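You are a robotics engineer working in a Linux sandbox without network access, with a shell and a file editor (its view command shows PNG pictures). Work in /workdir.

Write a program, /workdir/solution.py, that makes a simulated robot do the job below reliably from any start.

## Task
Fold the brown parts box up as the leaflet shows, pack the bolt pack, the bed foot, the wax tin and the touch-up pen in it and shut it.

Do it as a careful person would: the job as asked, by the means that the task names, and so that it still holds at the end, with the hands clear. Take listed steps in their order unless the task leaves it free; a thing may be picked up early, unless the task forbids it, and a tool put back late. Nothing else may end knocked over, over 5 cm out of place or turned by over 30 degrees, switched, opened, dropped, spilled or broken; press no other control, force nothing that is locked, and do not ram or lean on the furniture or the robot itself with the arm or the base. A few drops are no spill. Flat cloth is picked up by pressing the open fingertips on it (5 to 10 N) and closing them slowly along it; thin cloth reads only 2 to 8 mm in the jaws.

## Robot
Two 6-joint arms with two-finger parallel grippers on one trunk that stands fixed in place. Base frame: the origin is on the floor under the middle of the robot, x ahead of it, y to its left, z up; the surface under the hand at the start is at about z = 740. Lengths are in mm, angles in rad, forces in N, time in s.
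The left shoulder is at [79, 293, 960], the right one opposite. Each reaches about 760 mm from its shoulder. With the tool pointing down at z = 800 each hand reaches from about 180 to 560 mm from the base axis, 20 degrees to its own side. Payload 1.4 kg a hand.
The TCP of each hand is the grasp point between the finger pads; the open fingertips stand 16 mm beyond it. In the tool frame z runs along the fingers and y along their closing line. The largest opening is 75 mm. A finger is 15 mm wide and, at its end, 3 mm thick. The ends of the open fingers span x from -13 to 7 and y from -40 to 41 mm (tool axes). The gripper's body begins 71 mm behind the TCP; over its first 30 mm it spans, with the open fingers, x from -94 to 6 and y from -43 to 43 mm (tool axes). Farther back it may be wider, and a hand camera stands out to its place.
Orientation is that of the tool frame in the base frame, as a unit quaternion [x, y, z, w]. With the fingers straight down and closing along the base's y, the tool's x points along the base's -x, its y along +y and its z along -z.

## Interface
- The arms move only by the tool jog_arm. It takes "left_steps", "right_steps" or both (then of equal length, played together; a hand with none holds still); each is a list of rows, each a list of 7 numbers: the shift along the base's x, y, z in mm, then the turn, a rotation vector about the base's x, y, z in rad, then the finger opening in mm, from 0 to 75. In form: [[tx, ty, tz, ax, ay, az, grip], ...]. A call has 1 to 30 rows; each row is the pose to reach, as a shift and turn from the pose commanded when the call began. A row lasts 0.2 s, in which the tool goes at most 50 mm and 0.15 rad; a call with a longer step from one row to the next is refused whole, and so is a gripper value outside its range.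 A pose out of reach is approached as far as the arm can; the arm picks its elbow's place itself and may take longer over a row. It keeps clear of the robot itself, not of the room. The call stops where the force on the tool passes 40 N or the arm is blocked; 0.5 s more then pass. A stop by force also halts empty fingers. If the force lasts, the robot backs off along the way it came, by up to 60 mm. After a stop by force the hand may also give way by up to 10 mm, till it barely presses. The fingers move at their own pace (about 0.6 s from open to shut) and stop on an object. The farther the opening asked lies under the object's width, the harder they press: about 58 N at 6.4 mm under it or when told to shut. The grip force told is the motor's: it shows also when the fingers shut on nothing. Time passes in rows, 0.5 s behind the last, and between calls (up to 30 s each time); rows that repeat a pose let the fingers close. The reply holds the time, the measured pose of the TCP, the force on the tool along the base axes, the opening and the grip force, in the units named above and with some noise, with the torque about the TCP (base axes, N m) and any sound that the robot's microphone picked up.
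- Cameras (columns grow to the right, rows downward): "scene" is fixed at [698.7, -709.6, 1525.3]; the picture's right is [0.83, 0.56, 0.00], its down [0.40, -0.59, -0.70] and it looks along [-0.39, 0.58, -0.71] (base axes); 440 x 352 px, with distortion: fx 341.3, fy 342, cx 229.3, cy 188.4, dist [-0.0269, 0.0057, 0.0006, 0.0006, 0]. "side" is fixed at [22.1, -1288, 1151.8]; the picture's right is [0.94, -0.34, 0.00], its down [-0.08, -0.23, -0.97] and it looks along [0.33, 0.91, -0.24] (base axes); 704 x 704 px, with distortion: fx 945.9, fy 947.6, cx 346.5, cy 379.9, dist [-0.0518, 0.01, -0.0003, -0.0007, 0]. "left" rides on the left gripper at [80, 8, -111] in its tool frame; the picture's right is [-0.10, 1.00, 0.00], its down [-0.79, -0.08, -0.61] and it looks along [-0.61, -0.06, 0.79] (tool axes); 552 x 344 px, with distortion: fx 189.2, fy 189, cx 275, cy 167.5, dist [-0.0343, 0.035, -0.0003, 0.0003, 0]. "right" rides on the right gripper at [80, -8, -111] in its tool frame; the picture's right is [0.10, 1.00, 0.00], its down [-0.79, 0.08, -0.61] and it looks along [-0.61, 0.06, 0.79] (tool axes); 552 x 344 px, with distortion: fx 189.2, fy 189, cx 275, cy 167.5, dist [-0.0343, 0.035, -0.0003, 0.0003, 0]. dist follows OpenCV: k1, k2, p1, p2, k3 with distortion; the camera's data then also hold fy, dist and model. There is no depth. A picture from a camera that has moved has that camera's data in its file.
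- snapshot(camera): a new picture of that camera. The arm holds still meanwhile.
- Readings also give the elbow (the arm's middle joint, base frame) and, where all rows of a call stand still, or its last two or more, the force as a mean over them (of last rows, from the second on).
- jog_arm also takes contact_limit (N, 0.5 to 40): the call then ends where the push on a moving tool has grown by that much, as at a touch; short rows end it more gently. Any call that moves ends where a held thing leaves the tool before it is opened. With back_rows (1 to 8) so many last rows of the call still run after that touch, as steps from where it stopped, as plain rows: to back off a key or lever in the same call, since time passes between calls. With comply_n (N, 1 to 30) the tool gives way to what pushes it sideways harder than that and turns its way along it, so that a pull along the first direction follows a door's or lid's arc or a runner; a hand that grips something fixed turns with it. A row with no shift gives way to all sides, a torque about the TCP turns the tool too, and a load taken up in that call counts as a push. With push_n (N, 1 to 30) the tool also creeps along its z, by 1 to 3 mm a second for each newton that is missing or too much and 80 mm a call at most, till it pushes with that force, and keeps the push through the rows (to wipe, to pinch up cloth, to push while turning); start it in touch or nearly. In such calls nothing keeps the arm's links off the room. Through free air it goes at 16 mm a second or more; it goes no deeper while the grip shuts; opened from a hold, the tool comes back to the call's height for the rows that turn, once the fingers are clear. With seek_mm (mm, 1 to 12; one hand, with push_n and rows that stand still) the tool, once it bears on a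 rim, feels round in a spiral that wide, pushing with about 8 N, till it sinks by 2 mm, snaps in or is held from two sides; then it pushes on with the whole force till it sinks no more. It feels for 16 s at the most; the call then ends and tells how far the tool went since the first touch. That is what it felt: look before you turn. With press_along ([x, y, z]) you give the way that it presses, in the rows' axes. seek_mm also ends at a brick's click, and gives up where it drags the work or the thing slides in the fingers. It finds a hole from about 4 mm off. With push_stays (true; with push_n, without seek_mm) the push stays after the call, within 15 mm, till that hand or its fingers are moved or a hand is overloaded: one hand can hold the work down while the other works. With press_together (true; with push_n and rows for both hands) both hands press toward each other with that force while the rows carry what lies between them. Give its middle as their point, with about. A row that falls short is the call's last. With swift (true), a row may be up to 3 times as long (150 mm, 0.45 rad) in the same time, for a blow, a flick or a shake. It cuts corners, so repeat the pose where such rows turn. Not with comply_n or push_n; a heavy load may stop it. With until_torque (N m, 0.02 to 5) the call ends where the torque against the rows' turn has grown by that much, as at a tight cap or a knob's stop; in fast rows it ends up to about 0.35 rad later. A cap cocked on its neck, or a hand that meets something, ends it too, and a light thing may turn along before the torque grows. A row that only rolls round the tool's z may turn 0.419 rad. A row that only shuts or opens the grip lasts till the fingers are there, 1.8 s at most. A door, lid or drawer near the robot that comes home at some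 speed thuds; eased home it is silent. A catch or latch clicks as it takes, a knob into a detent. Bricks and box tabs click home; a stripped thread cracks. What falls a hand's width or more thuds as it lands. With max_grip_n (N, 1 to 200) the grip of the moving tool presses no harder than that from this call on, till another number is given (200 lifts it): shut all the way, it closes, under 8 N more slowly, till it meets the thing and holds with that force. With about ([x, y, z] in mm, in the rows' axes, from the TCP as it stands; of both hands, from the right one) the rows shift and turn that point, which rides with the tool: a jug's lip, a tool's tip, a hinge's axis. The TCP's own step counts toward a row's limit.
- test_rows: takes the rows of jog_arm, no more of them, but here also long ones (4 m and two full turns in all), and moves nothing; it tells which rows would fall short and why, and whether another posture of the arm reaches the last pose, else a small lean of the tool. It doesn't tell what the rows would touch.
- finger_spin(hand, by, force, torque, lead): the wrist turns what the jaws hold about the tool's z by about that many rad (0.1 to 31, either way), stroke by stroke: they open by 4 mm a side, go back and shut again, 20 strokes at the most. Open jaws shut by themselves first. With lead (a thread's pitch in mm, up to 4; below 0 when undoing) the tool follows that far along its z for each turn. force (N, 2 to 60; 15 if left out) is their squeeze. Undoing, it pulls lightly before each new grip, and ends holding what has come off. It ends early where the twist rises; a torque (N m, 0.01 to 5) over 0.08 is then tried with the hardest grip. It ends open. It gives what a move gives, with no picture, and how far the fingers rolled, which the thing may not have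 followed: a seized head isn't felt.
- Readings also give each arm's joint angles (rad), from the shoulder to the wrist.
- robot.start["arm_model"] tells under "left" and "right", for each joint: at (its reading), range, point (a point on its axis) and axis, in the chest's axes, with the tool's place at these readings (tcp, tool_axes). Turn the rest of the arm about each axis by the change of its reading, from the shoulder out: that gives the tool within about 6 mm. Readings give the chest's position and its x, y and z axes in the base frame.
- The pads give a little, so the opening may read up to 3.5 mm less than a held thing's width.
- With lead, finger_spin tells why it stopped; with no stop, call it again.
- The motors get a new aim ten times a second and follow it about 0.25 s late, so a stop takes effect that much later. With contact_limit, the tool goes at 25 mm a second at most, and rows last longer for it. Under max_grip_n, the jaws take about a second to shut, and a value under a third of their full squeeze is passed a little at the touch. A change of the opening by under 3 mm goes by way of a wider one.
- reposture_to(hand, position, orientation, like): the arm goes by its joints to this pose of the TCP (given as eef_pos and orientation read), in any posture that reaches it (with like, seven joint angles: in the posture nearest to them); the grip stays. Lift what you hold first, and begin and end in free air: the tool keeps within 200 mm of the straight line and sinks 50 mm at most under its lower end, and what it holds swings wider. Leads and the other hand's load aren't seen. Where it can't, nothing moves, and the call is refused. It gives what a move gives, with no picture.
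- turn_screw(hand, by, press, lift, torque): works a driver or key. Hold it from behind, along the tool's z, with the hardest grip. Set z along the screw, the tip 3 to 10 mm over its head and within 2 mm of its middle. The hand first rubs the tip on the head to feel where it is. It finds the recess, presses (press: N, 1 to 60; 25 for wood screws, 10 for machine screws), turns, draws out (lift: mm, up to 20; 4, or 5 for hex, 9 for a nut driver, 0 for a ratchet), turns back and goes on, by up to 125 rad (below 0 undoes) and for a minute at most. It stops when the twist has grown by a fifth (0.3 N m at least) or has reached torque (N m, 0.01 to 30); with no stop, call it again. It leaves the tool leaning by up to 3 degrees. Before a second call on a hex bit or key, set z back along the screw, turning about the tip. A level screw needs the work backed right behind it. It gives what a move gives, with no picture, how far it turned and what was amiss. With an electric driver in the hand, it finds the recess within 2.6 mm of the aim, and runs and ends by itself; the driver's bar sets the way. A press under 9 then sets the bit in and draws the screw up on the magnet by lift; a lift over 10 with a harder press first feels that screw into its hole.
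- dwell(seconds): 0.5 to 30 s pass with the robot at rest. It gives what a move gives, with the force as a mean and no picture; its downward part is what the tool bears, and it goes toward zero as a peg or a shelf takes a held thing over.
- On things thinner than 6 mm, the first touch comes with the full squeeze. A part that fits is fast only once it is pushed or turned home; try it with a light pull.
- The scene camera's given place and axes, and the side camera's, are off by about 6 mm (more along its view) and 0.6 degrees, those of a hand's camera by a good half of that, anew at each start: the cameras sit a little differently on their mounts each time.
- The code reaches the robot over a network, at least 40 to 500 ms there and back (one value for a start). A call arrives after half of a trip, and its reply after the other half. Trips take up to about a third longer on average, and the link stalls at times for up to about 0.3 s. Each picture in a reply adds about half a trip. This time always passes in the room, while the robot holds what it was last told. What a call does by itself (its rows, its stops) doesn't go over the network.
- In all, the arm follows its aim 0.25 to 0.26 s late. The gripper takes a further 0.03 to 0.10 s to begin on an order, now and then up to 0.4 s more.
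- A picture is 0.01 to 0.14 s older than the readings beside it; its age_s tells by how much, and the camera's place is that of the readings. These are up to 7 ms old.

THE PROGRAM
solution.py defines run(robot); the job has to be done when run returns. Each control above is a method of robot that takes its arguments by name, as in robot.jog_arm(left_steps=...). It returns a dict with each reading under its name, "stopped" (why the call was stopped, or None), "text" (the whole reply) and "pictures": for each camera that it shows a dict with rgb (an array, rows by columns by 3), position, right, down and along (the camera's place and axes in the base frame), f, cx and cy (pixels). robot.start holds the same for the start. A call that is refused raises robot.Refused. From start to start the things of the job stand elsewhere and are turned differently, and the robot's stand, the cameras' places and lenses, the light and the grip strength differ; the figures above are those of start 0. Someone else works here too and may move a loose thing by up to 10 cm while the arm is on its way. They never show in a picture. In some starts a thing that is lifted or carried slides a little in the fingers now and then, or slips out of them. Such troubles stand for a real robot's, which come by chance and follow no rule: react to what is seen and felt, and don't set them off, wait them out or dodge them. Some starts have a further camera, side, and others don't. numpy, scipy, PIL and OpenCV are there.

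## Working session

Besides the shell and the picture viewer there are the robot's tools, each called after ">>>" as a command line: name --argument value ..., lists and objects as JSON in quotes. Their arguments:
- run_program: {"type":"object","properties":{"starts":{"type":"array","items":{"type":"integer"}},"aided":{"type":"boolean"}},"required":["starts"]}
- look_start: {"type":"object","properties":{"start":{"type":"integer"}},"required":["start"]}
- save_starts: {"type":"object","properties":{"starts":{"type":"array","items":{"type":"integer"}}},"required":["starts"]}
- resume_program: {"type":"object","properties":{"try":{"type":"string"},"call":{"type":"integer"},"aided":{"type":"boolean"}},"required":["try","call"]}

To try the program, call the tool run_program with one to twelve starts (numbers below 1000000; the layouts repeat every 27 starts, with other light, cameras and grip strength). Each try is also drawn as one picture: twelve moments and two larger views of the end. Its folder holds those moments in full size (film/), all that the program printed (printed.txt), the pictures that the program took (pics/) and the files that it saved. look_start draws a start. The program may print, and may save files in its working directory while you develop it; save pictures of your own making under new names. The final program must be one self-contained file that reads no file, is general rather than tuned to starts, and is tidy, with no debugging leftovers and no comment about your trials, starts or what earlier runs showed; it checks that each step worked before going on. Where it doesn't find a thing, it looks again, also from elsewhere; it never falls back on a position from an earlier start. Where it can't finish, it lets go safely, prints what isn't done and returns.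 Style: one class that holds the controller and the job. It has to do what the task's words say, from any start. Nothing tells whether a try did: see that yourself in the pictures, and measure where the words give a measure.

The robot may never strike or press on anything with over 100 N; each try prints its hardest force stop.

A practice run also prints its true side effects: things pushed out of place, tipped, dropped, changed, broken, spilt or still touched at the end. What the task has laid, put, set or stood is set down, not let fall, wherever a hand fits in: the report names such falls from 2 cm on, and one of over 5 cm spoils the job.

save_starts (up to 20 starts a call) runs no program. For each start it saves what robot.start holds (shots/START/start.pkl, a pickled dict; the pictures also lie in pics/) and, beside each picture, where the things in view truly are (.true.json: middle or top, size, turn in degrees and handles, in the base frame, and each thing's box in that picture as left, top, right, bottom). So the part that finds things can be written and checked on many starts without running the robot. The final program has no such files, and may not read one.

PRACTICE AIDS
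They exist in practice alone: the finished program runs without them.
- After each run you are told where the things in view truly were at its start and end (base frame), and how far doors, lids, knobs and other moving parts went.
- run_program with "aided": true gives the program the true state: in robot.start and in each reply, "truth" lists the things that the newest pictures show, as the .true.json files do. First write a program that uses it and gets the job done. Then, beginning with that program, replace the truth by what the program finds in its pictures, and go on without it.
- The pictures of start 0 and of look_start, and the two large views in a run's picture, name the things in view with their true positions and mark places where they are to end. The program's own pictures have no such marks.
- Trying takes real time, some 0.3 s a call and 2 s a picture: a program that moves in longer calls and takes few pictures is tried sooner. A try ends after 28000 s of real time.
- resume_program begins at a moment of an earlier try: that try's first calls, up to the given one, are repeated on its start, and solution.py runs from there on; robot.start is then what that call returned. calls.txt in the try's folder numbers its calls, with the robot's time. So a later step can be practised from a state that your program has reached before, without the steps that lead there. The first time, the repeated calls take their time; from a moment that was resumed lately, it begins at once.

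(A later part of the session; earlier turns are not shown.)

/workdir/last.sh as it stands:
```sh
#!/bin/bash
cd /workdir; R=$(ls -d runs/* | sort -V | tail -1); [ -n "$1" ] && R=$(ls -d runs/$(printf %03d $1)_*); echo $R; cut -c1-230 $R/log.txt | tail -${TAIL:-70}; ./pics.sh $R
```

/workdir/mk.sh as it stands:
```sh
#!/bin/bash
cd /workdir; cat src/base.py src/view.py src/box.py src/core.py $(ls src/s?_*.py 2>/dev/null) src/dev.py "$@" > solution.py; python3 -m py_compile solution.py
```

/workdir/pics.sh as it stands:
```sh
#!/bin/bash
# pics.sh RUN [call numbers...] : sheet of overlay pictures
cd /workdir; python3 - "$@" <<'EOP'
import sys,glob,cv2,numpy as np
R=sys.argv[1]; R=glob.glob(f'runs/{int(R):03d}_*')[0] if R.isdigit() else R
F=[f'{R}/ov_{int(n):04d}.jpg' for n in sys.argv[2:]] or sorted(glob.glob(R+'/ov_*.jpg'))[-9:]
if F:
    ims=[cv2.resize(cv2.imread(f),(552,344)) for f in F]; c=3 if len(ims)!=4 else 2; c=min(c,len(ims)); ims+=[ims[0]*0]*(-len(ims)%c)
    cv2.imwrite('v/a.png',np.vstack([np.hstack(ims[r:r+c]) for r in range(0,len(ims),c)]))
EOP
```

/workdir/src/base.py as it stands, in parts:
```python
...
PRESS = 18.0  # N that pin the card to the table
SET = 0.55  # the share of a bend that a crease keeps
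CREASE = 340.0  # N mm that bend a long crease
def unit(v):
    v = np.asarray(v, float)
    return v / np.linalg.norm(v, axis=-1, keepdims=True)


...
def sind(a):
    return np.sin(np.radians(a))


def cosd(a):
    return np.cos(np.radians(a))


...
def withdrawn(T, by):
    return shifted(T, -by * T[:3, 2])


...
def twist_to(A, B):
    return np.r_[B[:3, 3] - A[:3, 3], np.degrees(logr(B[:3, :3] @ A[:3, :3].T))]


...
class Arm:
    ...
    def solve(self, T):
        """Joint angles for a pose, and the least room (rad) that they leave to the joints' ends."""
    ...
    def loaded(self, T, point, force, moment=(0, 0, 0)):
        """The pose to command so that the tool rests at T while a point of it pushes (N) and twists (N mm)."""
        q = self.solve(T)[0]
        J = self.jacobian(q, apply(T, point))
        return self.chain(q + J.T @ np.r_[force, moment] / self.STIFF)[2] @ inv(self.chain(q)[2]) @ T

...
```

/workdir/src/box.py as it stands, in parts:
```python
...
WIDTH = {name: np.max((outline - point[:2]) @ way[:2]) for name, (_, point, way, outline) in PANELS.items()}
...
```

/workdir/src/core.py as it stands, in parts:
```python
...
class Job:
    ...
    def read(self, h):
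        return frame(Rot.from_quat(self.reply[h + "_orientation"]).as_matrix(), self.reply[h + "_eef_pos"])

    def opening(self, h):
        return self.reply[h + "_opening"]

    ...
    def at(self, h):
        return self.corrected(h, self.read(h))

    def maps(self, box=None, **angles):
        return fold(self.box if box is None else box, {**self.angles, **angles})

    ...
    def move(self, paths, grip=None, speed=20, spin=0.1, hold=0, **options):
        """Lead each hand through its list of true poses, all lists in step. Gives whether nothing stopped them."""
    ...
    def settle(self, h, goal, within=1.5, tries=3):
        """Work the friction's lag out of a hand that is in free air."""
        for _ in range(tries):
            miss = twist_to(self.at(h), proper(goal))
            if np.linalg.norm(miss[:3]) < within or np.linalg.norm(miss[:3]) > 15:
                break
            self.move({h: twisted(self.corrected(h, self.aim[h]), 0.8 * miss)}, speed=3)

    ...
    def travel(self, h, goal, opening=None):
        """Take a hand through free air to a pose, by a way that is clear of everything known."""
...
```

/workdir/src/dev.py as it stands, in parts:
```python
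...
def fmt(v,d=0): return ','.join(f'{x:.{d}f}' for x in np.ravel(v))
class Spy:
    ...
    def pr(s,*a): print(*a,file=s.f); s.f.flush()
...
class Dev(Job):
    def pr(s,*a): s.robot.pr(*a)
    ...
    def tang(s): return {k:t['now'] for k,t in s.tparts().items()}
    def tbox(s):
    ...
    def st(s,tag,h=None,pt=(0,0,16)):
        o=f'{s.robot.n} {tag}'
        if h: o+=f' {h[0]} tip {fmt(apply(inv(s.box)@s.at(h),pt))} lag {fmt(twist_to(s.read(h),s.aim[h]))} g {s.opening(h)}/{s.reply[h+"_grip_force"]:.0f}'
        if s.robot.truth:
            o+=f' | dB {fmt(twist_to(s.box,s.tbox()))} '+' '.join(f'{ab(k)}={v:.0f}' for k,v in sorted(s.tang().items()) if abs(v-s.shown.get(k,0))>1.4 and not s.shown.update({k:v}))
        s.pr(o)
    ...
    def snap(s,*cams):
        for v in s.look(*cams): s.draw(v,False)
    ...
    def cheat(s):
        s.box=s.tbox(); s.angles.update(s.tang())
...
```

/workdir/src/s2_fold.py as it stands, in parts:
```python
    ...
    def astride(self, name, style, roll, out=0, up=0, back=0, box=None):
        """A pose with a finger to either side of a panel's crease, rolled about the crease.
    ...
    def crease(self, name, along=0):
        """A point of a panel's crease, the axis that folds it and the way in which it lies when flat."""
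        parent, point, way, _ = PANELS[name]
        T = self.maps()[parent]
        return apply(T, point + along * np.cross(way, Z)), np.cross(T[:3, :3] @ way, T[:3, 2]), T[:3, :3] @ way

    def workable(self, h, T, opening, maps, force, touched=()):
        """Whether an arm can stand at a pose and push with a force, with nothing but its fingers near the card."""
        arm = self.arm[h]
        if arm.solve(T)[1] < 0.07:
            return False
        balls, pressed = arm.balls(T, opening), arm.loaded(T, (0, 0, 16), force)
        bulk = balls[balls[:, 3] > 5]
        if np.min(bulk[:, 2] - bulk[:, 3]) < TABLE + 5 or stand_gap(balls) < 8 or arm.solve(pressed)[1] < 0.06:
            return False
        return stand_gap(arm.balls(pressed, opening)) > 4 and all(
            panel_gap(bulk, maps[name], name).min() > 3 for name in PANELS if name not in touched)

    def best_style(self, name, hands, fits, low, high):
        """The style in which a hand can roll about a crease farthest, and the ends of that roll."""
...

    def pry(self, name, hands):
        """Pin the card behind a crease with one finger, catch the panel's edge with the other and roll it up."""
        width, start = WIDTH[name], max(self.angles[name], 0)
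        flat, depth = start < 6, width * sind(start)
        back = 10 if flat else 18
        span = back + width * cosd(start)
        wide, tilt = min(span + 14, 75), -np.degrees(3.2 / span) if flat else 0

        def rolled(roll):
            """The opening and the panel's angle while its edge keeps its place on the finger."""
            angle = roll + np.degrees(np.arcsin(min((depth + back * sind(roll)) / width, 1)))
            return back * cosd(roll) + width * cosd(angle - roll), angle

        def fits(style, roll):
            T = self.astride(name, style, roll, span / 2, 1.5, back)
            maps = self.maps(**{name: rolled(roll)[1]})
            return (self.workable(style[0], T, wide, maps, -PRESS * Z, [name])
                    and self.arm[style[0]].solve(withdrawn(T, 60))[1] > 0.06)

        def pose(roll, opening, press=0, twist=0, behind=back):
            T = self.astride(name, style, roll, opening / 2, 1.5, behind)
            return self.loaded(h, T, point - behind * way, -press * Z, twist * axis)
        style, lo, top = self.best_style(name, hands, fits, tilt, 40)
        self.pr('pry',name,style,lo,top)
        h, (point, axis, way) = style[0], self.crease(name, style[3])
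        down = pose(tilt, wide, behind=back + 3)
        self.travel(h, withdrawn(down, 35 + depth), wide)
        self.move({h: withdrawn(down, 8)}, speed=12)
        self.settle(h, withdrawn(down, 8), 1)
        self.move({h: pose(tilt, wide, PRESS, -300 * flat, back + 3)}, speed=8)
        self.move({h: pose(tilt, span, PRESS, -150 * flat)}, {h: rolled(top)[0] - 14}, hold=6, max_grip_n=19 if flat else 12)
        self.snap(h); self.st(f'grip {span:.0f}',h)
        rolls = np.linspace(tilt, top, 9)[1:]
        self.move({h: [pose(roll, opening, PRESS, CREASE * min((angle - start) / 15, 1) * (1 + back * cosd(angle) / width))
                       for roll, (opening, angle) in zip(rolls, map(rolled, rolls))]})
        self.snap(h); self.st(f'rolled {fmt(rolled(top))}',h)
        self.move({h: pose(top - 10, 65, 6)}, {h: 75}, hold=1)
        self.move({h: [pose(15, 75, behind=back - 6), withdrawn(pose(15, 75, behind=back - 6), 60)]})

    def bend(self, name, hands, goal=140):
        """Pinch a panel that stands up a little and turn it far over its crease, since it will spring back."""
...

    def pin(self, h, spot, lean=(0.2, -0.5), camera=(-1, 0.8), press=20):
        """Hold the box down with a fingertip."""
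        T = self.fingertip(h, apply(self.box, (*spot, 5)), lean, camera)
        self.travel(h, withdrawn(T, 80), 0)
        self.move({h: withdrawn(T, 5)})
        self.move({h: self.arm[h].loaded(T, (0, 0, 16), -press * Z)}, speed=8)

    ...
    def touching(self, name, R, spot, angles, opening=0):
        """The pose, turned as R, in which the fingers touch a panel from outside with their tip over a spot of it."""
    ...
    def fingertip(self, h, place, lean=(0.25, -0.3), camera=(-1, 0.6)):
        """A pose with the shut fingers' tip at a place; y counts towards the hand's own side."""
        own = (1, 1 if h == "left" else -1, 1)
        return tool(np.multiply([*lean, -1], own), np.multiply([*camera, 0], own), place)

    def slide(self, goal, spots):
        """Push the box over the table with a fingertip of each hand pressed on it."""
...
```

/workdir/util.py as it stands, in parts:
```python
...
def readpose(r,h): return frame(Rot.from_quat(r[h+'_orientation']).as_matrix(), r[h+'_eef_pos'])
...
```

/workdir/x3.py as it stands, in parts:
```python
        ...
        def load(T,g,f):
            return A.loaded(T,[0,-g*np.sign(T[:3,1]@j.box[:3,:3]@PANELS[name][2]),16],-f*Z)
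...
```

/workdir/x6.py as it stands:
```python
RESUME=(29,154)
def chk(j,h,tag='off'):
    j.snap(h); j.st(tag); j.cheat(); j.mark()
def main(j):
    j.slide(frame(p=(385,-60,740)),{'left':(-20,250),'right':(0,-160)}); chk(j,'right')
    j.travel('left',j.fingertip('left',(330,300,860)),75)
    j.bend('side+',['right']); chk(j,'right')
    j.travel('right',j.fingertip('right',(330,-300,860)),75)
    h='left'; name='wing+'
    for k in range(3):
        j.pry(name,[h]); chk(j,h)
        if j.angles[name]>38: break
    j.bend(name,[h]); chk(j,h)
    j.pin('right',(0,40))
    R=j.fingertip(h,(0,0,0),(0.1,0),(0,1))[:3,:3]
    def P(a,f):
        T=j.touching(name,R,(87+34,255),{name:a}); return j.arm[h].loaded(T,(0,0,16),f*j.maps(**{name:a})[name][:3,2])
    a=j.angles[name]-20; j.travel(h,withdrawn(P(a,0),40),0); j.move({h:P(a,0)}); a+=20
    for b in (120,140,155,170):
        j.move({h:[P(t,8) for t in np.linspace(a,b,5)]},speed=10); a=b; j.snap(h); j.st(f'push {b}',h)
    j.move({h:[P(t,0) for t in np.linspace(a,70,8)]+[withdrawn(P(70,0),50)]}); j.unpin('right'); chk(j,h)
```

>>> resume_program --try "029_start0" --call 83 --aided true

```text
start 0: the program ran to its end; ended at 437 s after 168 calls; force stops 0; side effects: none; picture: runs/031_start0/film.png
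truly, at the start (base frame, mm): brown parts box middle [466.0, -21.0, 741.0], turned 3.0 degrees; bolt pack middle [540.0, -431.0, 751.0], turned -109.0 degrees; brown parts box inside top [466.0, -19.0, 743.0], turned 3.0 degrees; bed foot middle [419.0, -475.0, 751.0], turned 164.0 degrees; wax tin middle [484.0, 426.0, 750.0], turned 46.0 degrees; touch-up pen middle [347.0, 391.0, 749.0], turned 100.0 degrees; brown parts box left front ear middle [354.0, -148.0, 741.0], turned to -0.0 degrees (shut 90.0, open 0.0); brown parts box left lid wing middle [348.0, 217.0, 741.0], turned to 0.0 degrees (shut 90.0, open 0.0); brown parts box left back ear middle [344.0, 96.0, 741.0], turned to 0.0 degrees (shut 90.0, open 0.0); brown parts box lid middle [456.0, 219.0, 741.0], turned to 0.0 degrees (shut 90.0, open 0.0); brown parts box wall top middle [473.0, -172.0, 741.0], turned to -0.0 degrees (shut 90.0, open 0.0); brown parts box inner wall middle [474.0, -200.0, 741.0], turned to 0.0 degrees (shut 90.0, open 0.0); brown parts box front wall middle [471.0, -143.0, 741.0], turned to -0.0 degrees (shut 90.0, open 0.0); brown parts box back wall middle [461.0, 102.0, 741.0], turned to -0.0 degrees (shut 90.0, open 0.0); brown parts box left side middle [349.0, -26.0, 741.0], turned to 0.0 degrees (shut 90.0, open 0.0); brown parts box lid flap middle [451.0, 331.0, 741.0], turned to 0.0 degrees (shut 90.0, open 0.0)
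truly, at the end (base frame, mm): brown parts box middle [382.0, -55.0, 741.0], turned 1.0 degrees; bolt pack middle [540.0, -431.0, 751.0], turned -109.0 degrees; brown parts box inside top [382.0, -54.0, 743.0], turned 1.0 degrees; bed foot middle [419.0, -475.0, 751.0], turned 164.0 degrees; wax tin middle [484.0, 426.0, 750.0], turned 46.0 degrees; touch-up pen middle [347.0, 391.0, 749.0], turned 100.0 degrees; brown parts box lid flap middle [373.0, 296.0, 745.0], turned to 10.5 degrees (shut 90.0, open 0.0); brown parts box lid middle [375.0, 184.0, 742.0], turned to -0.1 degrees (shut 90.0, open 0.0); brown parts box inner wall middle [386.0, -235.0, 742.0], turned to 0.1 degrees (shut 90.0, open 0.0); brown parts box right lid wing middle [482.0, 190.0, 742.0], turned to 0.1 degrees (shut 90.0, open 0.0); brown parts box left front ear middle [285.0, -180.0, 766.0], turned to -0.9 degrees (shut 90.0, open 0.0); brown parts box wall top middle [385.0, -206.0, 742.0], turned to -0.1 degrees (shut 90.0, open 0.0); brown parts box left lid wing middle [269.0, 185.0, 748.0], turned to 18.7 degrees (shut 90.0, open 0.0); brown parts box front wall middle [385.0, -178.0, 742.0], turned to 0.1 degrees (shut 90.0, open 0.0); brown parts box back wall middle [378.0, 67.0, 742.0], turned to 0.1 degrees (shut 90.0, open 0.0); brown parts box right front ear middle [502.0, -175.0, 742.0], turned to 0.4 degrees (shut 90.0, open 0.0)
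truly, parts that move: brown parts box left front ear turns from 90 (shut) to 0 (open) degrees: -0 at the start, -1.1 to -0 on the way, -0.9 at the end; brown parts box left lid wing turns from 90 (shut) to 0 (open) degrees: 0 at the start, 0 to 55.7 on the way, 18.7 at the end; brown parts box left back ear turns from 90 (shut) to 0 (open) degrees: 0 at the start, -1.2 to 0 on the way, -1 at the end; brown parts box lid turns from 90 (shut) to 0 (open) degrees: 0 at the start, -0.4 to 0.3 on the way, -0.1 at the end; brown parts box wall top turns from 90 (shut) to 0 (open) degrees: -0 at the start, -0.1 to -0 on the way, -0.1 at the end; brown parts box inner wall turns from 90 (shut) to 0 (open) degrees: 0 at the start, 0 to 0.2 on the way, 0.1 at the end; brown parts box front wall turns from 90 (shut) to 0 (open) degrees: -0 at the start, -0 to 0.1 on the way, 0.1 at the end; brown parts box back wall turns from 90 (shut) to 0 (open) degrees: -0 at the start, -0.3 to 0.1 on the way, 0.1 at the end
```

```bash
cd /workdir; ./last.sh | cut -c1-140
```

```text
runs/031_start0
97 wing+ from 0.0 back 0 N 25 press 15 rows 5: -11.1/17 -> -14.5/0 ang 0.0 rest 0.0
110 wing- from 0.1 back 0 N 200 press 15 rows 5: -2.5/9 -> -4.4/0 ang 3.7 rest 3.7
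124 flap from 0.2 back 0 N 15 press 12 rows 5: -9.8/10 -> -13.9/0 ang 0.0 rest 0.0
136 wing+ from 0.1 back 0 N 15 press 12 rows 12: -8.6/9 -> -13.5/0 ang 0.0 rest 0.1
148 wing- from 3.5 back 0 N 25 press 15 rows 5: -5.4/20 -> -7.6/22 ang 39.1 rest 14.5
164 flap from 0.3 back 0 N 200 press 15 rows 5: -2.5/9 -> -2.5/8 ang 33.8 rest 11.0
180 wing+ from 0.1 back 6 N 200 press 15 rows 5: -0.1/9 -> -1.9/0 ang 0.1 rest 0.2
191 wing- from 12.1 back 6 N 15 press 15 rows 5: -3.3/12 -> -5.0/12 ang 48.7 rest 20.7
205 flap from 7.8 back 6 N 25 press 15 rows 5: -10.0/18 -> -10.0/18 ang 46.6 rest 18.5
221 wing+ from 0.2 back -3 N 25 press 12 rows 5: -12.4/11 -> -14.4/0 ang 0.0 rest 0.0
232 wing- from 16.3 back 0 N 40 press 12 rows 5: -11.3/14 -> -11.4/14 ang 55.7 rest 24.3
247 flap from 10.1 back 0 N 25 press 8 rows 5: -12.7/10 -> -12.8/10 ang 49.0 rest 20.0
```

```bash
cd /workdir
cat > x7.py <<'E'
RESUME=(29,83)
def trial(j,name,style,N,press,outer,steps):
    width=WIDTH[name]; back=steps[0][1]; span=back+width; wide=min(span+10+8*(N<100),75); tilt=-np.degrees(3.2/span)
    h,(point,axis,way)=style[0],j.crease(name,style[3])
    def pose(roll,opening,press=0,twist=0,behind=back):
        T=j.astride(name,style,roll,opening/2,1.5,behind)
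        return j.loaded(h,T,point-behind*way,press*unit(0.4*T[:3,2]-Z),twist*axis)
    b0=wide-width-6; down=pose(tilt,wide,behind=b0)
    j.travel(h,withdrawn(down,35),wide); j.move({h:withdrawn(down,8)},speed=12); j.settle(h,withdrawn(down,8),1)
    j.move({h:pose(tilt,wide,press,-outer*wide*press,b0)},speed=8)
    G=lambda: f' {np.degrees(np.arctan(j.at(h)[2,1]/(j.at(h)[:3,1]@way))):.1f}:{j.tang().get(name,-9):.0f}|{j.opening(h)-width:.1f}/{j.reply[h+"_grip_force"]:.0f}'
    o=G()
    j.move({h:pose(tilt,span,press,-outer*span*press)},{h:span-2 if N>100 else width-4},hold=5,max_grip_n=N); j.snap(h); o+=G()
    for r,d in steps[1:]:
        j.move({h:pose(tilt+r,width+d,press,CREASE*min(r/15,1),d)},{h:width+d-2 if N>100 else width-4}); j.snap(h); o+=G()
    top=tilt+r
    j.move({h:pose(top-10,65,6,0,d)},{h:75},hold=1); j.move({h:withdrawn(pose(15,75,behind=d),60)}); j.snap(h); a0=j.angles[name]; j.cheat()
    j.pr(j.robot.n,name,style[2],f'from {a0} N {N} press {press} outer {outer}:',o,'rest',j.angles[name])
    return j.angles[name]>3
def main(j):
    S=[('wing+',('left',1,0,-12)),('wing-',('left',1,0,12)),('flap',('left',-1,0,0)),('inner',('right',1,0,0)),('side+',('right',1,-30,0))]
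    stair=[(0,18),(2,15),(5,12),(9,9),(14,6),(20,3),(28,0)]; const=[(r,8) for r,_ in stair]
    for a in [(200,17,.3,stair),(200,17,.6,stair),(22,17,.3,const),(22,17,.6,const)]*2:
        if S and trial(j,*S[0],*a): S.pop(0)
E
./mk.sh x7.py
```

```text
(no output)
```

>>> resume_program --try "029_start0" --call 83 --aided true

```text
start 0: the program ran to its end; ended at 318 s after 179 calls; force stops 0; side effects: none; picture: runs/032_start0/film.png
truly, at the start (base frame, mm): brown parts box middle [466.0, -21.0, 741.0], turned 3.0 degrees; bolt pack middle [540.0, -431.0, 751.0], turned -109.0 degrees; brown parts box inside top [466.0, -19.0, 743.0], turned 3.0 degrees; bed foot middle [419.0, -475.0, 751.0], turned 164.0 degrees; wax tin middle [484.0, 426.0, 750.0], turned 46.0 degrees; touch-up pen middle [347.0, 391.0, 749.0], turned 100.0 degrees; brown parts box left front ear middle [354.0, -148.0, 741.0], turned to -0.0 degrees (shut 90.0, open 0.0); brown parts box left lid wing middle [348.0, 217.0, 741.0], turned to 0.0 degrees (shut 90.0, open 0.0); brown parts box left back ear middle [344.0, 96.0, 741.0], turned to 0.0 degrees (shut 90.0, open 0.0); brown parts box lid middle [456.0, 219.0, 741.0], turned to 0.0 degrees (shut 90.0, open 0.0); brown parts box wall top middle [473.0, -172.0, 741.0], turned to -0.0 degrees (shut 90.0, open 0.0); brown parts box inner wall middle [474.0, -200.0, 741.0], turned to 0.0 degrees (shut 90.0, open 0.0); brown parts box front wall middle [471.0, -143.0, 741.0], turned to -0.0 degrees (shut 90.0, open 0.0); brown parts box back wall middle [461.0, 102.0, 741.0], turned to -0.0 degrees (shut 90.0, open 0.0); brown parts box left side middle [349.0, -26.0, 741.0], turned to 0.0 degrees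 (shut 90.0, open 0.0); brown parts box lid flap middle [451.0, 331.0, 741.0], turned to 0.0 degrees (shut 90.0, open 0.0)
truly, at the end (base frame, mm): brown parts box middle [390.0, -56.0, 742.0], turned 0.0 degrees; bolt pack middle [540.0, -431.0, 751.0], turned -109.0 degrees; brown parts box inside top [389.0, -54.0, 743.0], turned 0.0 degrees; bed foot middle [419.0, -475.0, 751.0], turned 164.0 degrees; wax tin middle [484.0, 426.0, 750.0], turned 46.0 degrees; touch-up pen middle [347.0, 391.0, 749.0], turned 100.0 degrees; brown parts box lid flap middle [388.0, 296.0, 745.0], turned to 8.7 degrees (shut 90.0, open 0.0); brown parts box inner wall middle [390.0, -235.0, 742.0], turned to 0.1 degrees (shut 90.0, open 0.0); brown parts box wall top middle [390.0, -207.0, 742.0], turned to -0.1 degrees (shut 90.0, open 0.0); brown parts box front wall middle [390.0, -178.0, 742.0], turned to 0.0 degrees (shut 90.0, open 0.0); brown parts box left front ear middle [290.0, -179.0, 766.0], turned to -1.0 degrees (shut 90.0, open 0.0); brown parts box lid middle [388.0, 183.0, 741.0], turned to 0.0 degrees (shut 90.0, open 0.0); brown parts box right front ear middle [507.0, -178.0, 742.0], turned to 0.6 degrees (shut 90.0, open 0.0); brown parts box right lid wing middle [495.0, 187.0, 744.0], turned to 7.5 degrees (shut 90.0, open 0.0); brown parts box left lid wing middle [281.0, 186.0, 743.0], turned to 3.5 degrees (shut 90.0, open 0.0); brown parts box left side middle [290.0, -56.0, 766.0], turned to 72.0 degrees (shut 90.0, open 0.0)
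truly, parts that move: brown parts box left front ear turns from 90 (shut) to 0 (open) degrees: -0 at the start, -1.1 to -0 on the way, -1 at the end; brown parts box left lid wing turns from 90 (shut) to 0 (open) degrees: 0 at the start, 0 to 15.6 on the way, 3.5 at the end; brown parts box left back ear turns from 90 (shut) to 0 (open) degrees: 0 at the start, -1.1 to 0 on the way, -1.1 at the end; brown parts box lid turns from 90 (shut) to 0 (open) degrees: 0 at the start, 0 to 0.1 on the way, 0 at the end; brown parts box wall top turns from 90 (shut) to 0 (open) degrees: -0 at the start, -0.1 to -0 on the way, -0.1 at the end; brown parts box inner wall turns from 90 (shut) to 0 (open) degrees: 0 at the start, 0 to 0.1 on the way, 0.1 at the end; brown parts box front wall turns from 90 (shut) to 0 (open) degrees: -0 at the start, -0 to 0.1 on the way, 0 at the end; brown parts box back wall turns from 90 (shut) to 0 (open) degrees: -0 at the start, -0.1 to -0 on the way, -0.1 at the end
```

```bash
cd /workdir; ./last.sh
```

```text
runs/032_start0
107 wing+ 0 from 0.0 N 200 press 17 outer 0.3:  -3.7:0|27.3/0 -2.8:0|16.5/3 -1.4:2|14.0/7 1.3:6|11.0/7 4.8:1|7.0/0 9.2:1|3.9/0 14.7:1|0.5/0 22.0:1|-2.3/0 rest 1.2
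130 wing+ 0 from 1.2 N 200 press 17 outer 0.6:  -4.8:1|28.4/0 -3.7:1|16.2/0 -1.5:1|13.2/0 1.4:5|11.5/8 5.2:2|6.8/0 9.6:2|4.3/0 15.0:2|1.0/0 22.0:2|-2.1/0 rest 1.5
153 wing+ 0 from 1.5 N 22 press 17 outer 0.3:  -4.4:2|26.0/0 -3.6:1|1.3/9 -1.5:4|-2.8/10 1.4:7|-2.8/10 5.5:11|-2.5/9 10.6:16|-2.6/9 16.8:21|-2.7/8 24.3:28|-3.0/7 rest 7.5
175 wing- 0 from 0.1 N 22 press 17 outer 0.6:  -2.2:0|26.0/0 -2.3:0|11.7/15 0.4:4|7.5/12 3.6:8|3.1/12 8.3:1|-4.4/0 13.5:1|-4.4/0 19.0:1|-4.4/0 27.0:1|-4.9/0 rest 0.6
197 wing- 0 from 0.6 N 200 press 17 outer 0.3:  -0.9:1|28.2/0 -1.8:1|15.9/0 -0.3:2|14.7/10 2.7:7|11.3/9 6.2:1|7.4/0 11.1:1|4.4/0 16.4:1|1.0/0 23.3:1|-2.5/0 rest 0.6
219 wing- 0 from 0.6 N 200 press 17 outer 0.6:  -1.8:1|27.1/0 -1.9:1|18.2/12 0.1:4|14.6/7 2.8:7|11.1/8 6.6:12|8.0/7 11.2:0|3.9/0 16.9:0|0.8/0 24.1:0|-2.5/0 rest 0.2
240 wing- 0 from 0.2 N 22 press 17 outer 0.3:  -1.7:0|26.5/0 -2.2:0|11.4/13 -0.2:3|6.5/10 3.4:7|1.6/12 7.6:11|-2.6/8 12.7:16|-2.6/9 18.4:4|-4.2/0 26.6:4|-4.3/0 rest 3.5
262 flap 0 from 0.3 N 22 press 17 outer 0.6:  -2.6:0|25.9/0 -2.6:1|4.9/8 0.3:4|-0.7/9 2.9:6|-1.0/14 7.2:11|-1.9/11 12.1:15|-1.6/10 18.2:22|-1.7/9 26.2:30|-1.8/7 rest 8.7
```

```bash
cd /workdir; cat > x7.py <<'E'
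RESUME=(29,83)
def trial(j,name,style,press,bias,steps):
    width=WIDTH[name]; back=steps[0][1]; span=back+width; wide=min(span+14,75); tilt=-np.degrees(3.2/span)
    h,(point,axis,way)=style[0],j.crease(name,style[3])
    def pose(roll,opening,press=0,twist=0,behind=back,bias=0):
        T=j.astride(name,style,roll,opening/2,1.5,behind)
        return j.loaded(h,T,point-behind*way,-press*(Z+bias*way),twist*axis)
    b0=wide-width-7; down=pose(tilt,wide,behind=b0)
    j.travel(h,withdrawn(down,35),wide); j.move({h:withdrawn(down,8)},speed=12); j.settle(h,withdrawn(down,8),1)
    j.move({h:pose(tilt,wide,press,-.4*wide*press,b0)},speed=8)
    G=lambda: f' {np.degrees(np.arctan(j.at(h)[2,1]/(j.at(h)[:3,1]@way))):.1f}:{j.tang().get(name,-9):.0f}|{j.opening(h)-width:.1f}/{j.reply[h+"_grip_force"]:.0f}'
    o=G()
    j.move({h:pose(tilt,span,press,-.4*span*press,back,bias)},{h:span-2},hold=1,max_grip_n=200); o+=G()
    j.move({h:[pose(tilt+r,width+d,press*(1-r/120),CREASE*min(r/15,1),d,bias) for r,d in steps[1:]]},{h:[width+d-2 for r,d in steps[1:]]},spin=.145,speed=45); j.snap(h); o+=G()
    r,d=steps[-1]; top=tilt+r
    j.move({h:pose(top-10,65,4,0,d)},{h:75},hold=1); j.move({h:withdrawn(pose(15,75,behind=d),60)}); j.snap(h); a0=j.angles[name]; dB=twist_to(j.box,j.tbox()); j.cheat()
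    j.pr(j.robot.n,name,style[2],f'from {a0} press {press} bias {bias} d {back}:',o,'rest',j.angles[name],fmt(dB[[0,1,5]]))
    return j.angles[name]>3
def main(j):
    S=[('wing+',('left',1,0,-12)),('wing-',('left',1,0,12)),('flap',('left',-1,0,0)),('inner',('right',1,0,0)),('side+',('right',1,-30,0))]
    for k in range(9):
        if S and trial(j,*S[0],19,.28,[(0,4),(3,.8),(6,.8),(9,-2.4),(13,-2.4),(18,-2.4),(24,-2.4),(30,-2.4)]): S.pop(0)
E
./mk.sh x7.py
```

```text
(no output)
```

>>> resume_program --try "029_start0" --call 83 --aided true

```text
start 0: the program ran to its end; ended at 271 s after 81 calls; force stops 0; side effects: none; picture: runs/033_start0/film.png
truly, at the start (base frame, mm): brown parts box middle [466.0, -21.0, 741.0], turned 3.0 degrees; bolt pack middle [540.0, -431.0, 751.0], turned -109.0 degrees; brown parts box inside top [466.0, -19.0, 743.0], turned 3.0 degrees; bed foot middle [419.0, -475.0, 751.0], turned 164.0 degrees; wax tin middle [484.0, 426.0, 750.0], turned 46.0 degrees; touch-up pen middle [347.0, 391.0, 749.0], turned 100.0 degrees; brown parts box left front ear middle [354.0, -148.0, 741.0], turned to -0.0 degrees (shut 90.0, open 0.0); brown parts box left lid wing middle [348.0, 217.0, 741.0], turned to 0.0 degrees (shut 90.0, open 0.0); brown parts box left back ear middle [344.0, 96.0, 741.0], turned to 0.0 degrees (shut 90.0, open 0.0); brown parts box lid middle [456.0, 219.0, 741.0], turned to 0.0 degrees (shut 90.0, open 0.0); brown parts box wall top middle [473.0, -172.0, 741.0], turned to -0.0 degrees (shut 90.0, open 0.0); brown parts box inner wall middle [474.0, -200.0, 741.0], turned to 0.0 degrees (shut 90.0, open 0.0); brown parts box front wall middle [471.0, -143.0, 741.0], turned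 to -0.0 degrees (shut 90.0, open 0.0); brown parts box back wall middle [461.0, 102.0, 741.0], turned to -0.0 degrees (shut 90.0, open 0.0); brown parts box left side middle [349.0, -26.0, 741.0], turned to 0.0 degrees (shut 90.0, open 0.0); brown parts box lid flap middle [451.0, 331.0, 741.0], turned to 0.0 degrees (shut 90.0, open 0.0)
truly, at the end (base frame, mm): brown parts box middle [384.0, -54.0, 741.0], turned -3.0 degrees; bolt pack middle [540.0, -431.0, 751.0], turned -109.0 degrees; brown parts box inside top [385.0, -53.0, 743.0], turned -3.0 degrees; bed foot middle [419.0, -475.0, 751.0], turned 164.0 degrees; wax tin middle [484.0, 426.0, 750.0], turned 46.0 degrees; touch-up pen middle [347.0, 391.0, 749.0], turned 100.0 degrees; brown parts box right side middle [501.0, -60.0, 746.0], turned to 9.2 degrees (shut 90.0, open 0.0); brown parts box lid flap middle [400.0, 297.0, 744.0], turned to 8.0 degrees (shut 90.0, open 0.0); brown parts box right front ear middle [496.0, -182.0, 746.0], turned to 0.5 degrees (shut 90.0, open 0.0); brown parts box lid middle [395.0, 185.0, 741.0], turned to -0.0 degrees (shut 90.0, open 0.0); brown parts box front wall middle [379.0, -176.0, 742.0], turned to 0.1 degrees (shut 90.0, open 0.0); brown parts box left lid wing middle [289.0, 193.0, 744.0], turned to 7.7 degrees (shut 90.0, open 0.0); brown parts box right lid wing middle [502.0, 183.0, 744.0], turned to 6.0 degrees (shut 90.0, open 0.0); brown parts box wall top middle [378.0, -205.0, 742.0], turned to -0.7 degrees (shut 90.0, open 0.0); brown parts box right back ear middle [506.0, 62.0, 746.0], turned to 0.2 degrees (shut 90.0, open 0.0); brown parts box inner wall middle [376.0, -234.0, 743.0], turned to 5.0 degrees (shut 90.0, open 0.0)
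truly, parts that move: brown parts box left front ear turns from 90 (shut) to 0 (open) degrees: -0 at the start, -1.1 to -0 on the way, -1 at the end; brown parts box left lid wing turns from 90 (shut) to 0 (open) degrees: 0 at the start, 0 to 27.8 on the way, 7.7 at the end; brown parts box left back ear turns from 90 (shut) to 0 (open) degrees: 0 at the start, -1.2 to 0 on the way, -1.1 at the end; brown parts box lid turns from 90 (shut) to 0 (open) degrees: 0 at the start, -0.1 to 0.1 on the way, -0 at the end; brown parts box wall top turns from 90 (shut) to 0 (open) degrees: -0 at the start, -0.7 to 5.8 on the way, -0.7 at the end; brown parts box inner wall turns from 90 (shut) to 0 (open) degrees: 0 at the start, 0 to 22.9 on the way, 5 at the end; brown parts box front wall turns from 90 (shut) to 0 (open) degrees: -0 at the start, -0.2 to 0.3 on the way, 0.1 at the end; brown parts box back wall turns from 90 (shut) to 0 (open) degrees: -0 at the start, -0.1 to 0.1 on the way, 0 at the end
```

```bash
cd /workdir; ./last.sh
```

```text
runs/033_start0
96 wing+ 0 from 0.0 press 19 bias 0.28 d 4:  -4.9:0|18.2/0 -4.8:0|2.3/2 23.7:6|-5.0/0 rest 5.9 -1,-1,1
108 wing- 0 from 0.1 press 19 bias 0.28 d 4:  -1.8:0|18.3/0 -3.0:0|4.2/9 24.7:28|-3.4/5 rest 7.6 3,-2,-1
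119 flap 0 from 0.2 press 19 bias 0.28 d 4:  -2.1:0|17.6/0 -3.3:0|2.8/7 24.6:28|-2.3/11 rest 8.0 1,-2,0
130 inner 0 from 0.1 press 19 bias 0.28 d 4:  -2.1:0|17.4/0 -2.9:0|3.7/8 25.1:23|-3.5/7 rest 4.9 1,3,-0
  !! 136 ['stopped in row 7 (right hand): the held thing left the tool; the commanded pose is now the measured one']
140 side+ -30 from 0.0 press 19 bias 0.28 d 4:  -3.2:0|18.1/0 -3.3:0|2.8/5 18.4:0|-4.4/0 rest 0.0 -4,-1,-0
  !! 148 ['stopped in row 7 (right hand): the arm was blocked (hand on something outside); the commanded pose is now the measured one']
152 side+ -30 from 0.0 press 19 bias 0.28 d 4:  -3.8:-0|17.8/0 -3.7:0|3.0/6 26.7:3|-4.2/0 rest 2.7 -4,8,-0
  !! 160 ['stopped in row 7 (right hand): the arm was blocked (hand on something outside); the commanded pose is now the measured one']
164 side+ -30 from 2.7 press 19 bias 0.28 d 4:  -2.2:3|18.3/0 -3.6:3|2.6/3 26.9:9|-4.2/0 rest 9.2 -4,-2,-1
```

```bash
cd /workdir
cat > t7.py <<'E'
from util import *
for R in (28,29,30,33):
    L=pickle.load(open(glob.glob(f'runs/{R:03d}_*')[0]+'/log.pkl','rb')); prev=None
    for l in L:
        if l['name']!='jog_arm': continue
        r=l['r']
        if r['stopped'] and prev:
            h=[k for k in l['kw'] if k.endswith('steps')][-1][:-6]; rows=np.array(l['kw'][h+'_steps'])
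            print(R,l['n'],r['stopped'][:50],'| last',fmt(rows[-1,:3]),fmt(np.degrees(rows[-1,3:6])),'step',fmt(rows[-1,:3]-rows[-2,:3]),'moved',fmt(twist_to(readpose(prev,h),readpose(r,h))),'F',fmt(prev[h+'_wrist_force']),'dt',round(r['time_s']-prev['time_s'],1),len(rows))
        prev=r
E
python3 t7.py
```

```text
28 31 stopped in row 7 (right hand): the force on the to | last 2,0,0 0,-0,0 step 0,0,0 moved 12,7,7,2,-2,0 F -0,-0,26 dt 2.0 7
28 62 stopped in row 6 (right hand): the force on the to | last 36,1,-43 0,-0,-0 step 6,0,-7 moved 23,2,-30,0,-1,0 F 1,1,-1 dt 1.8 6
29 92 stopped in row 13 (right hand): the arm was blocke | last -85,-22,-22 -3,-34,8 step -3,-1,-5 moved -24,2,20,1,-54,0 F 3,-1,18 dt 3.9 13
29 106 stopped in row 13 (right hand): the arm was blocke | last -85,-22,-22 -4,-34,8 step -3,-1,-5 moved -23,3,22,0,-54,-2 F 2,0,21 dt 3.9 13
29 120 stopped in row 13 (right hand): the arm was blocke | last -87,-21,-27 -4,-31,8 step -3,-1,-5 moved -16,2,21,-1,-54,-1 F 0,-1,21 dt 3.9 13
29 134 stopped in row 13 (right hand): the arm was blocke | last -93,-22,-35 -6,-31,9 step -3,-1,-7 moved -19,7,16,-3,-55,-1 F 2,-0,21 dt 4.4 13
30 157 stopped in row 4 (right hand): the force on the to | last 0,0,-65 -0,0,0 step 0,0,-16 moved 2,1,-52,0,-0,-0 F -3,-1,0 dt 1.7 4
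30 187 stopped in row 8 (left hand): the arm was blocked  | last -86,9,-9 -0,-27,-5 step -10,1,-6 moved -12,-1,16,-2,-44,0 F -4,1,16 dt 2.9 8
30 213 stopped in row 8 (left hand): the force on the too | last -85,8,-11 0,-24,-5 step -10,1,-6 moved -14,-1,15,-2,-41,0 F 2,1,20 dt 2.7 8
33 136 stopped in row 7 (right hand): the held thing left | last -11,0,7 3,-28,5 step -2,0,-1 moved 2,4,21,2,-22,0 F 7,1,20 dt 2.0 7
33 148 stopped in row 7 (right hand): the arm was blocked | last -10,0,7 2,-28,5 step -2,0,-1 moved -0,3,18,1,-31,-1 F 5,-1,23 dt 2.5 7
33 160 stopped in row 7 (right hand): the arm was blocked | last -10,0,7 2,-28,5 step -2,1,-1 moved -0,4,20,1,-31,-0 F 3,-1,20 dt 2.6 7
```

```bash
cd /workdir
python3 - <<'E'
s=open('src/s2_fold.py').read()
a=s.index("    def pry("); b=s.index("    def pin(")
new='''    def pry(self, name, hands):
        """Pin the card at a crease with one finger, catch the panel's edge with the other and roll it up."""
        width, start = WIDTH[name], max(self.angles[name], 0)
        flat, depth, span = start < 5, width * sind(start), width * cosd(start)
        back = 4 if flat else 10
        wide, tilt = min(back + span + 14, 75), -np.degrees(3.2 / (back + span))

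        def fits(style, roll):
            T = self.astride(name, style, roll, span / 2, 1.5)
            return (self.workable(style[0], T, span + 10, self.maps(**{name: start + roll}), -PRESS * Z, [name])
                    and self.arm[style[0]].solve(withdrawn(T, 70))[1] > 0.06)

        def pose(roll, opening, behind, press=0, twist=0, drag=0.28):
            T = self.astride(name, style, roll, opening / 2, 1.5, behind)
            return self.loaded(h, T, point - behind * way, -press * (Z + drag * way), twist * axis)
        style, lo, top = self.best_style(name, hands, fits, tilt, 33 if flat else 45)
        self.pr('pry',name,style,lo,top)
        h, (point, axis, way) = style[0], self.crease(name, style[3])
        first = wide - span - 7
        self.travel(h, withdrawn(pose(tilt, wide, first), 35 + depth), wide)
        self.move({h: withdrawn(pose(tilt, wide, first), 8)}, speed=12)
        self.settle(h, withdrawn(pose(tilt, wide, first), 8), 1)
        self.move({h: pose(tilt, wide, first, PRESS, -0.4 * wide * PRESS, 0)}, speed=8)
        self.move({h: pose(tilt, span + back, back, PRESS, -0.4 * span * PRESS)}, {h: span + back - 2}, hold=1)
        rolls = np.r_[tilt + 3, tilt + 6, np.linspace(tilt + 9, top, 7)]
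        behind = back - 3.2 * np.minimum(np.arange(len(rolls)) // 2 + 1, 2 if flat else 4)
        self.move({h: [pose(roll, span + b, b, PRESS * (1 - roll / 120), CREASE * min((roll - tilt) / 15, 1))
                       for roll, b in zip(rolls, behind)]}, {h: span + behind - 2}, speed=45, spin=0.145)
        self.snap(h); self.st(f'rolled',h)
        self.move({h: pose(top - 10, span + 14, 0, 4)}, {h: wide}, hold=1)
        self.move({h: [pose(15, wide, 2), withdrawn(pose(15, wide, 2), 65)]})

    def bend(self, name, hands, goal=140):
        """Pinch a panel that stands up a little and turn it far over its crease, since it will spring back."""
        width, start = WIDTH[name], self.angles[name]

        def around(style, roll):
            """The open fingers' pose around the panel, their opening, and how far up it their tips will hold it."""
            skew = roll + 90 - start
            inner, outer = 20 * sind(skew) - 12, width * sind(skew) + 12
            up = max(width * cosd(skew) - 26, (3 - outer * sind(roll)) / cosd(roll))
            return self.astride(name, style, roll, (inner + outer) / 2, up), outer - inner, width * (1 - cosd(skew)) + up

        def fits(style, roll):
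            h, T = style[0], self.astride(name, style, roll, 0, width - 26)
            return self.workable(h, T, 3, self.maps(**{name: roll + 90}), -8 * Z, [name]) and (roll > 0 or all(
                self.workable(h, withdrawn(T, by), opening, self.maps(), -Z, [name])
                for T, opening, _ in [around(style, roll)] for by in (0, 55)))
        style, lo, hi = self.best_style(name, hands, fits, np.clip(start - 90, -30, -10), goal - 90)
        self.pr('bend',name,style,lo,hi)
        h, (point, axis, _) = style[0], self.crease(name, style[3])
        T, opening, held = around(style, lo)
        self.travel(h, withdrawn(T, 55), opening)
        self.move({h: T}, speed=12)
        self.settle(h, T)
        self.move({h: self.astride(name, style, lo, 0, held)}, {h: 0}, speed=6, hold=2, max_grip_n=200)
        self.snap(h); self.st('pinched',h)
        self.move({h: [self.loaded(h, self.astride(name, style, roll, 0, held), point, -3 * Z, CREASE * axis)
                       for roll in np.linspace(lo + 10, hi, 12)]})
        self.snap(h); self.st('bent',h)
        rest = max(SET * (hi + 90) - 90, lo)
        self.move({h: [self.astride(name, style, roll, 0, held) for roll in np.linspace(hi, rest, 10)]})
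        self.move({h: withdrawn(self.astride(name, style, rest, 0, held), 3)}, {h: 30}, hold=1)
        self.move({h: withdrawn(self.astride(name, style, rest, 0, held), 50)})

'''
s=s[:a]+new+s[b:]
s=s.replace(".min() > 3 for name",".min() > 7 for name")
open('src/s2_fold.py','w').write(s)
s=open('x6.py').read()
a=s.index("    j.slide("); b=s.index("    j.bend(name")
s=s[:a]+"    h='left'; name='wing+'\n"+s[b:]
s=s.replace("(29,154)","(30,216)")
s+='''    j.travel('right',j.fingertip('right',(330,-300,860)),0)
    j.pin('left',(0,70)); h='right'
    for name,sx in (('front ear+',1),('front ear-',-1)):
        R=j.fingertip(h,(0,0,0),(0.25,-0.1),(-1,1))[:3,:3]
        def P(a,f):
            T=j.touching(name,R,(sx*124,-93-38),{name:a}); return j.arm[h].loaded(T,(0,0,16),f*j.maps(**{name:a})[name][:3,2])
        a=j.angles[name]-25; j.travel(h,withdrawn(P(a,0),50),0); j.move({h:P(a,0)}); a+=25
        for b in (90,135,160):
            j.move({h:[P(t,3) for t in np.linspace(a,b,8)]},speed=10); a=b; j.snap(h); j.st(f'push {b}',h)
        j.move({h:[P(t,0) for t in np.linspace(a,60,8)]+[withdrawn(P(60,0),60)]}); chk(j,h)
'''
open('x6.py','w').write(s)
E
./mk.sh x6.py
```

```text
(no output)
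```

>>> resume_program --try "030_start0" --call 216 --aided true

```text
start 0: the program ran to its end; ended at 466 s after 54 calls; force stops 3, the hardest at 40 N; side effects: parts box is still touched; picture: runs/034_start0/film.png
truly, at the start (base frame, mm): brown parts box middle [466.0, -21.0, 741.0], turned 3.0 degrees; bolt pack middle [540.0, -431.0, 751.0], turned -109.0 degrees; brown parts box inside top [466.0, -19.0, 743.0], turned 3.0 degrees; bed foot middle [419.0, -475.0, 751.0], turned 164.0 degrees; wax tin middle [484.0, 426.0, 750.0], turned 46.0 degrees; touch-up pen middle [347.0, 391.0, 749.0], turned 100.0 degrees; brown parts box left front ear middle [354.0, -148.0, 741.0], turned to -0.0 degrees (shut 90.0, open 0.0); brown parts box left lid wing middle [348.0, 217.0, 741.0], turned to 0.0 degrees (shut 90.0, open 0.0); brown parts box left back ear middle [344.0, 96.0, 741.0], turned to 0.0 degrees (shut 90.0, open 0.0); brown parts box lid middle [456.0, 219.0, 741.0], turned to 0.0 degrees (shut 90.0, open 0.0); brown parts box wall top middle [473.0, -172.0, 741.0], turned to -0.0 degrees (shut 90.0, open 0.0); brown parts box inner wall middle [474.0, -200.0, 741.0], turned to 0.0 degrees (shut 90.0, open 0.0); brown parts box front wall middle [471.0, -143.0, 741.0], turned to -0.0 degrees (shut 90.0, open 0.0); brown parts box back wall middle [461.0, 102.0, 741.0], turned to -0.0 degrees (shut 90.0, open 0.0); brown parts box left side middle [349.0, -26.0, 741.0], turned to 0.0 degrees (shut 90.0, open 0.0); brown parts box lid flap middle [451.0, 331.0, 741.0], turned to 0.0 degrees (shut 90.0, open 0.0)
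truly, at the end (base frame, mm): brown parts box middle [356.0, -78.0, 741.0], turned 21.0 degrees; bolt pack middle [540.0, -431.0, 751.0], turned -109.0 degrees; brown parts box inside top [356.0, -77.0, 743.0], turned 21.0 degrees; bed foot middle [419.0, -475.0, 751.0], turned 164.0 degrees; wax tin middle [484.0, 426.0, 750.0], turned 46.0 degrees; touch-up pen middle [347.0, 391.0, 749.0], turned 100.0 degrees; brown parts box back wall middle [313.0, 36.0, 741.0], turned to 0.1 degrees (shut 90.0, open 0.0); brown parts box left back ear middle [222.0, 1.0, 766.0], turned to -1.0 degrees (shut 90.0, open 0.0); brown parts box right back ear middle [407.0, 71.0, 765.0], turned to -1.0 degrees (shut 90.0, open 0.0); brown parts box left side middle [265.0, -112.0, 766.0], turned to 77.1 degrees (shut 90.0, open 0.0); brown parts box right side middle [450.0, -43.0, 766.0], turned to 71.2 degrees (shut 90.0, open 0.0); brown parts box left front ear middle [308.0, -227.0, 766.0], turned to -1.0 degrees (shut 90.0, open 0.0); brown parts box lid middle [272.0, 146.0, 742.0], turned to -0.1 degrees (shut 90.0, open 0.0); brown parts box front wall middle [399.0, -193.0, 742.0], turned to 0.1 degrees (shut 90.0, open 0.0); brown parts box wall top middle [410.0, -220.0, 742.0], turned to -0.1 degrees (shut 90.0, open 0.0); brown parts box right lid wing middle [361.0, 183.0, 759.0], turned to 62.9 degrees (shut 90.0, open 0.0)
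truly, parts that move: brown parts box left front ear turns from 90 (shut) to 0 (open) degrees: -0 at the start, -1.2 to -0 on the way, -1 at the end; brown parts box left lid wing turns from 90 (shut) to 0 (open) degrees: 0 at the start, 0 to 0.9 on the way, 0.9 at the end; brown parts box left back ear turns from 90 (shut) to 0 (open) degrees: 0 at the start, -1.2 to 0 on the way, -1 at the end; brown parts box lid turns from 90 (shut) to 0 (open) degrees: 0 at the start, -0.1 to 0.1 on the way, -0.1 at the end; brown parts box wall top turns from 90 (shut) to 0 (open) degrees: -0 at the start, -0.2 to -0 on the way, -0.1 at the end; brown parts box inner wall turns from 90 (shut) to 0 (open) degrees: 0 at the start, 0 to 0.4 on the way, 0.1 at the end; brown parts box front wall turns from 90 (shut) to 0 (open) degrees: -0 at the start, -0.2 to 0.3 on the way, 0.1 at the end; brown parts box back wall turns from 90 (shut) to 0 (open) degrees: -0 at the start, -0.1 to 0.1 on the way, 0.1 at the end
```

```bash
cd /workdir; ./last.sh
```

```text
runs/034_start0
bend wing+ ('left', 1, 0, -12) -10.0 50.0
223 pinched l tip 93,250,31 lag -1,1,-2,1,-0,0 g 2.3/59 | dB 4,-0,0,-1,-0,0 w+=80
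225 bent l tip 64,250,21 lag -7,4,-13,1,2,-0 g 2.1/58 | dB 4,0,0,-1,-0,-0 w+=139
229 off | dB 1,-2,-1,-0,-0,0 w+=72
==  MARK 228 t=384
  !! 236 ['stopped in row 14 (right hand): the force on the tool passed its limit at 40 N (the readings are from after the stop); the command']
237 push 120 l tip 56,269,20 lag 0,0,0,0,0,0 g 0.0/44 | dB -8,-2,0,0,0,9 s+=71 s-=77 w+=82
239 push 140 l tip 4,264,8 lag 1,1,-3,0,-1,-0 g 0.0/44 | dB -24,-16,0,0,0,19 w+=63
241 push 155 l tip 7,261,1 lag 4,1,-4,0,-1,-0 g 0.0/44 | dB -25,-18,1,0,0,19 
243 push 170 l tip 8,261,0 lag 14,-3,-11,-1,-4,-1 g 0.0/45 | dB -25,-18,0,0,0,20 
246 off | dB -25,-18,0,0,0,20 
==  MARK 245 t=420
254 push 90 r tip 126,-53,96 lag -42,-51,-51,-13,4,-4 g 0.1/0 | dB 0,-0,0,-0,-0,0 
256 push 135 r tip 145,-25,103 lag -41,-51,-55,-13,4,-5 g 0.1/0 | dB 0,-0,0,-0,-0,0 
258 push 160 r tip 161,-18,102 lag -41,-50,-56,-13,4,-6 g 0.1/0 | dB 0,-0,0,-0,-0,0 
260 off | dB 0,-0,0,-0,-0,0 
==  MARK 259 t=449
264 push 90 r tip -1,-57,96 lag -42,-51,-54,-13,5,-5 g 0.1/0 | dB -0,-0,-0,0,0,-0 
266 push 135 r tip -22,-28,90 lag -44,-53,-54,-13,4,-5 g 0.1/0 | dB -0,-0,-0,0,0,-0 
268 push 160 r tip -41,-23,86 lag -44,-53,-54,-13,4,-4 g 0.1/0 | dB -0,-0,-0,0,0,-0 
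270 off | dB -0,-0,-0,0,0,-0 
==  MARK 269 t=466
```

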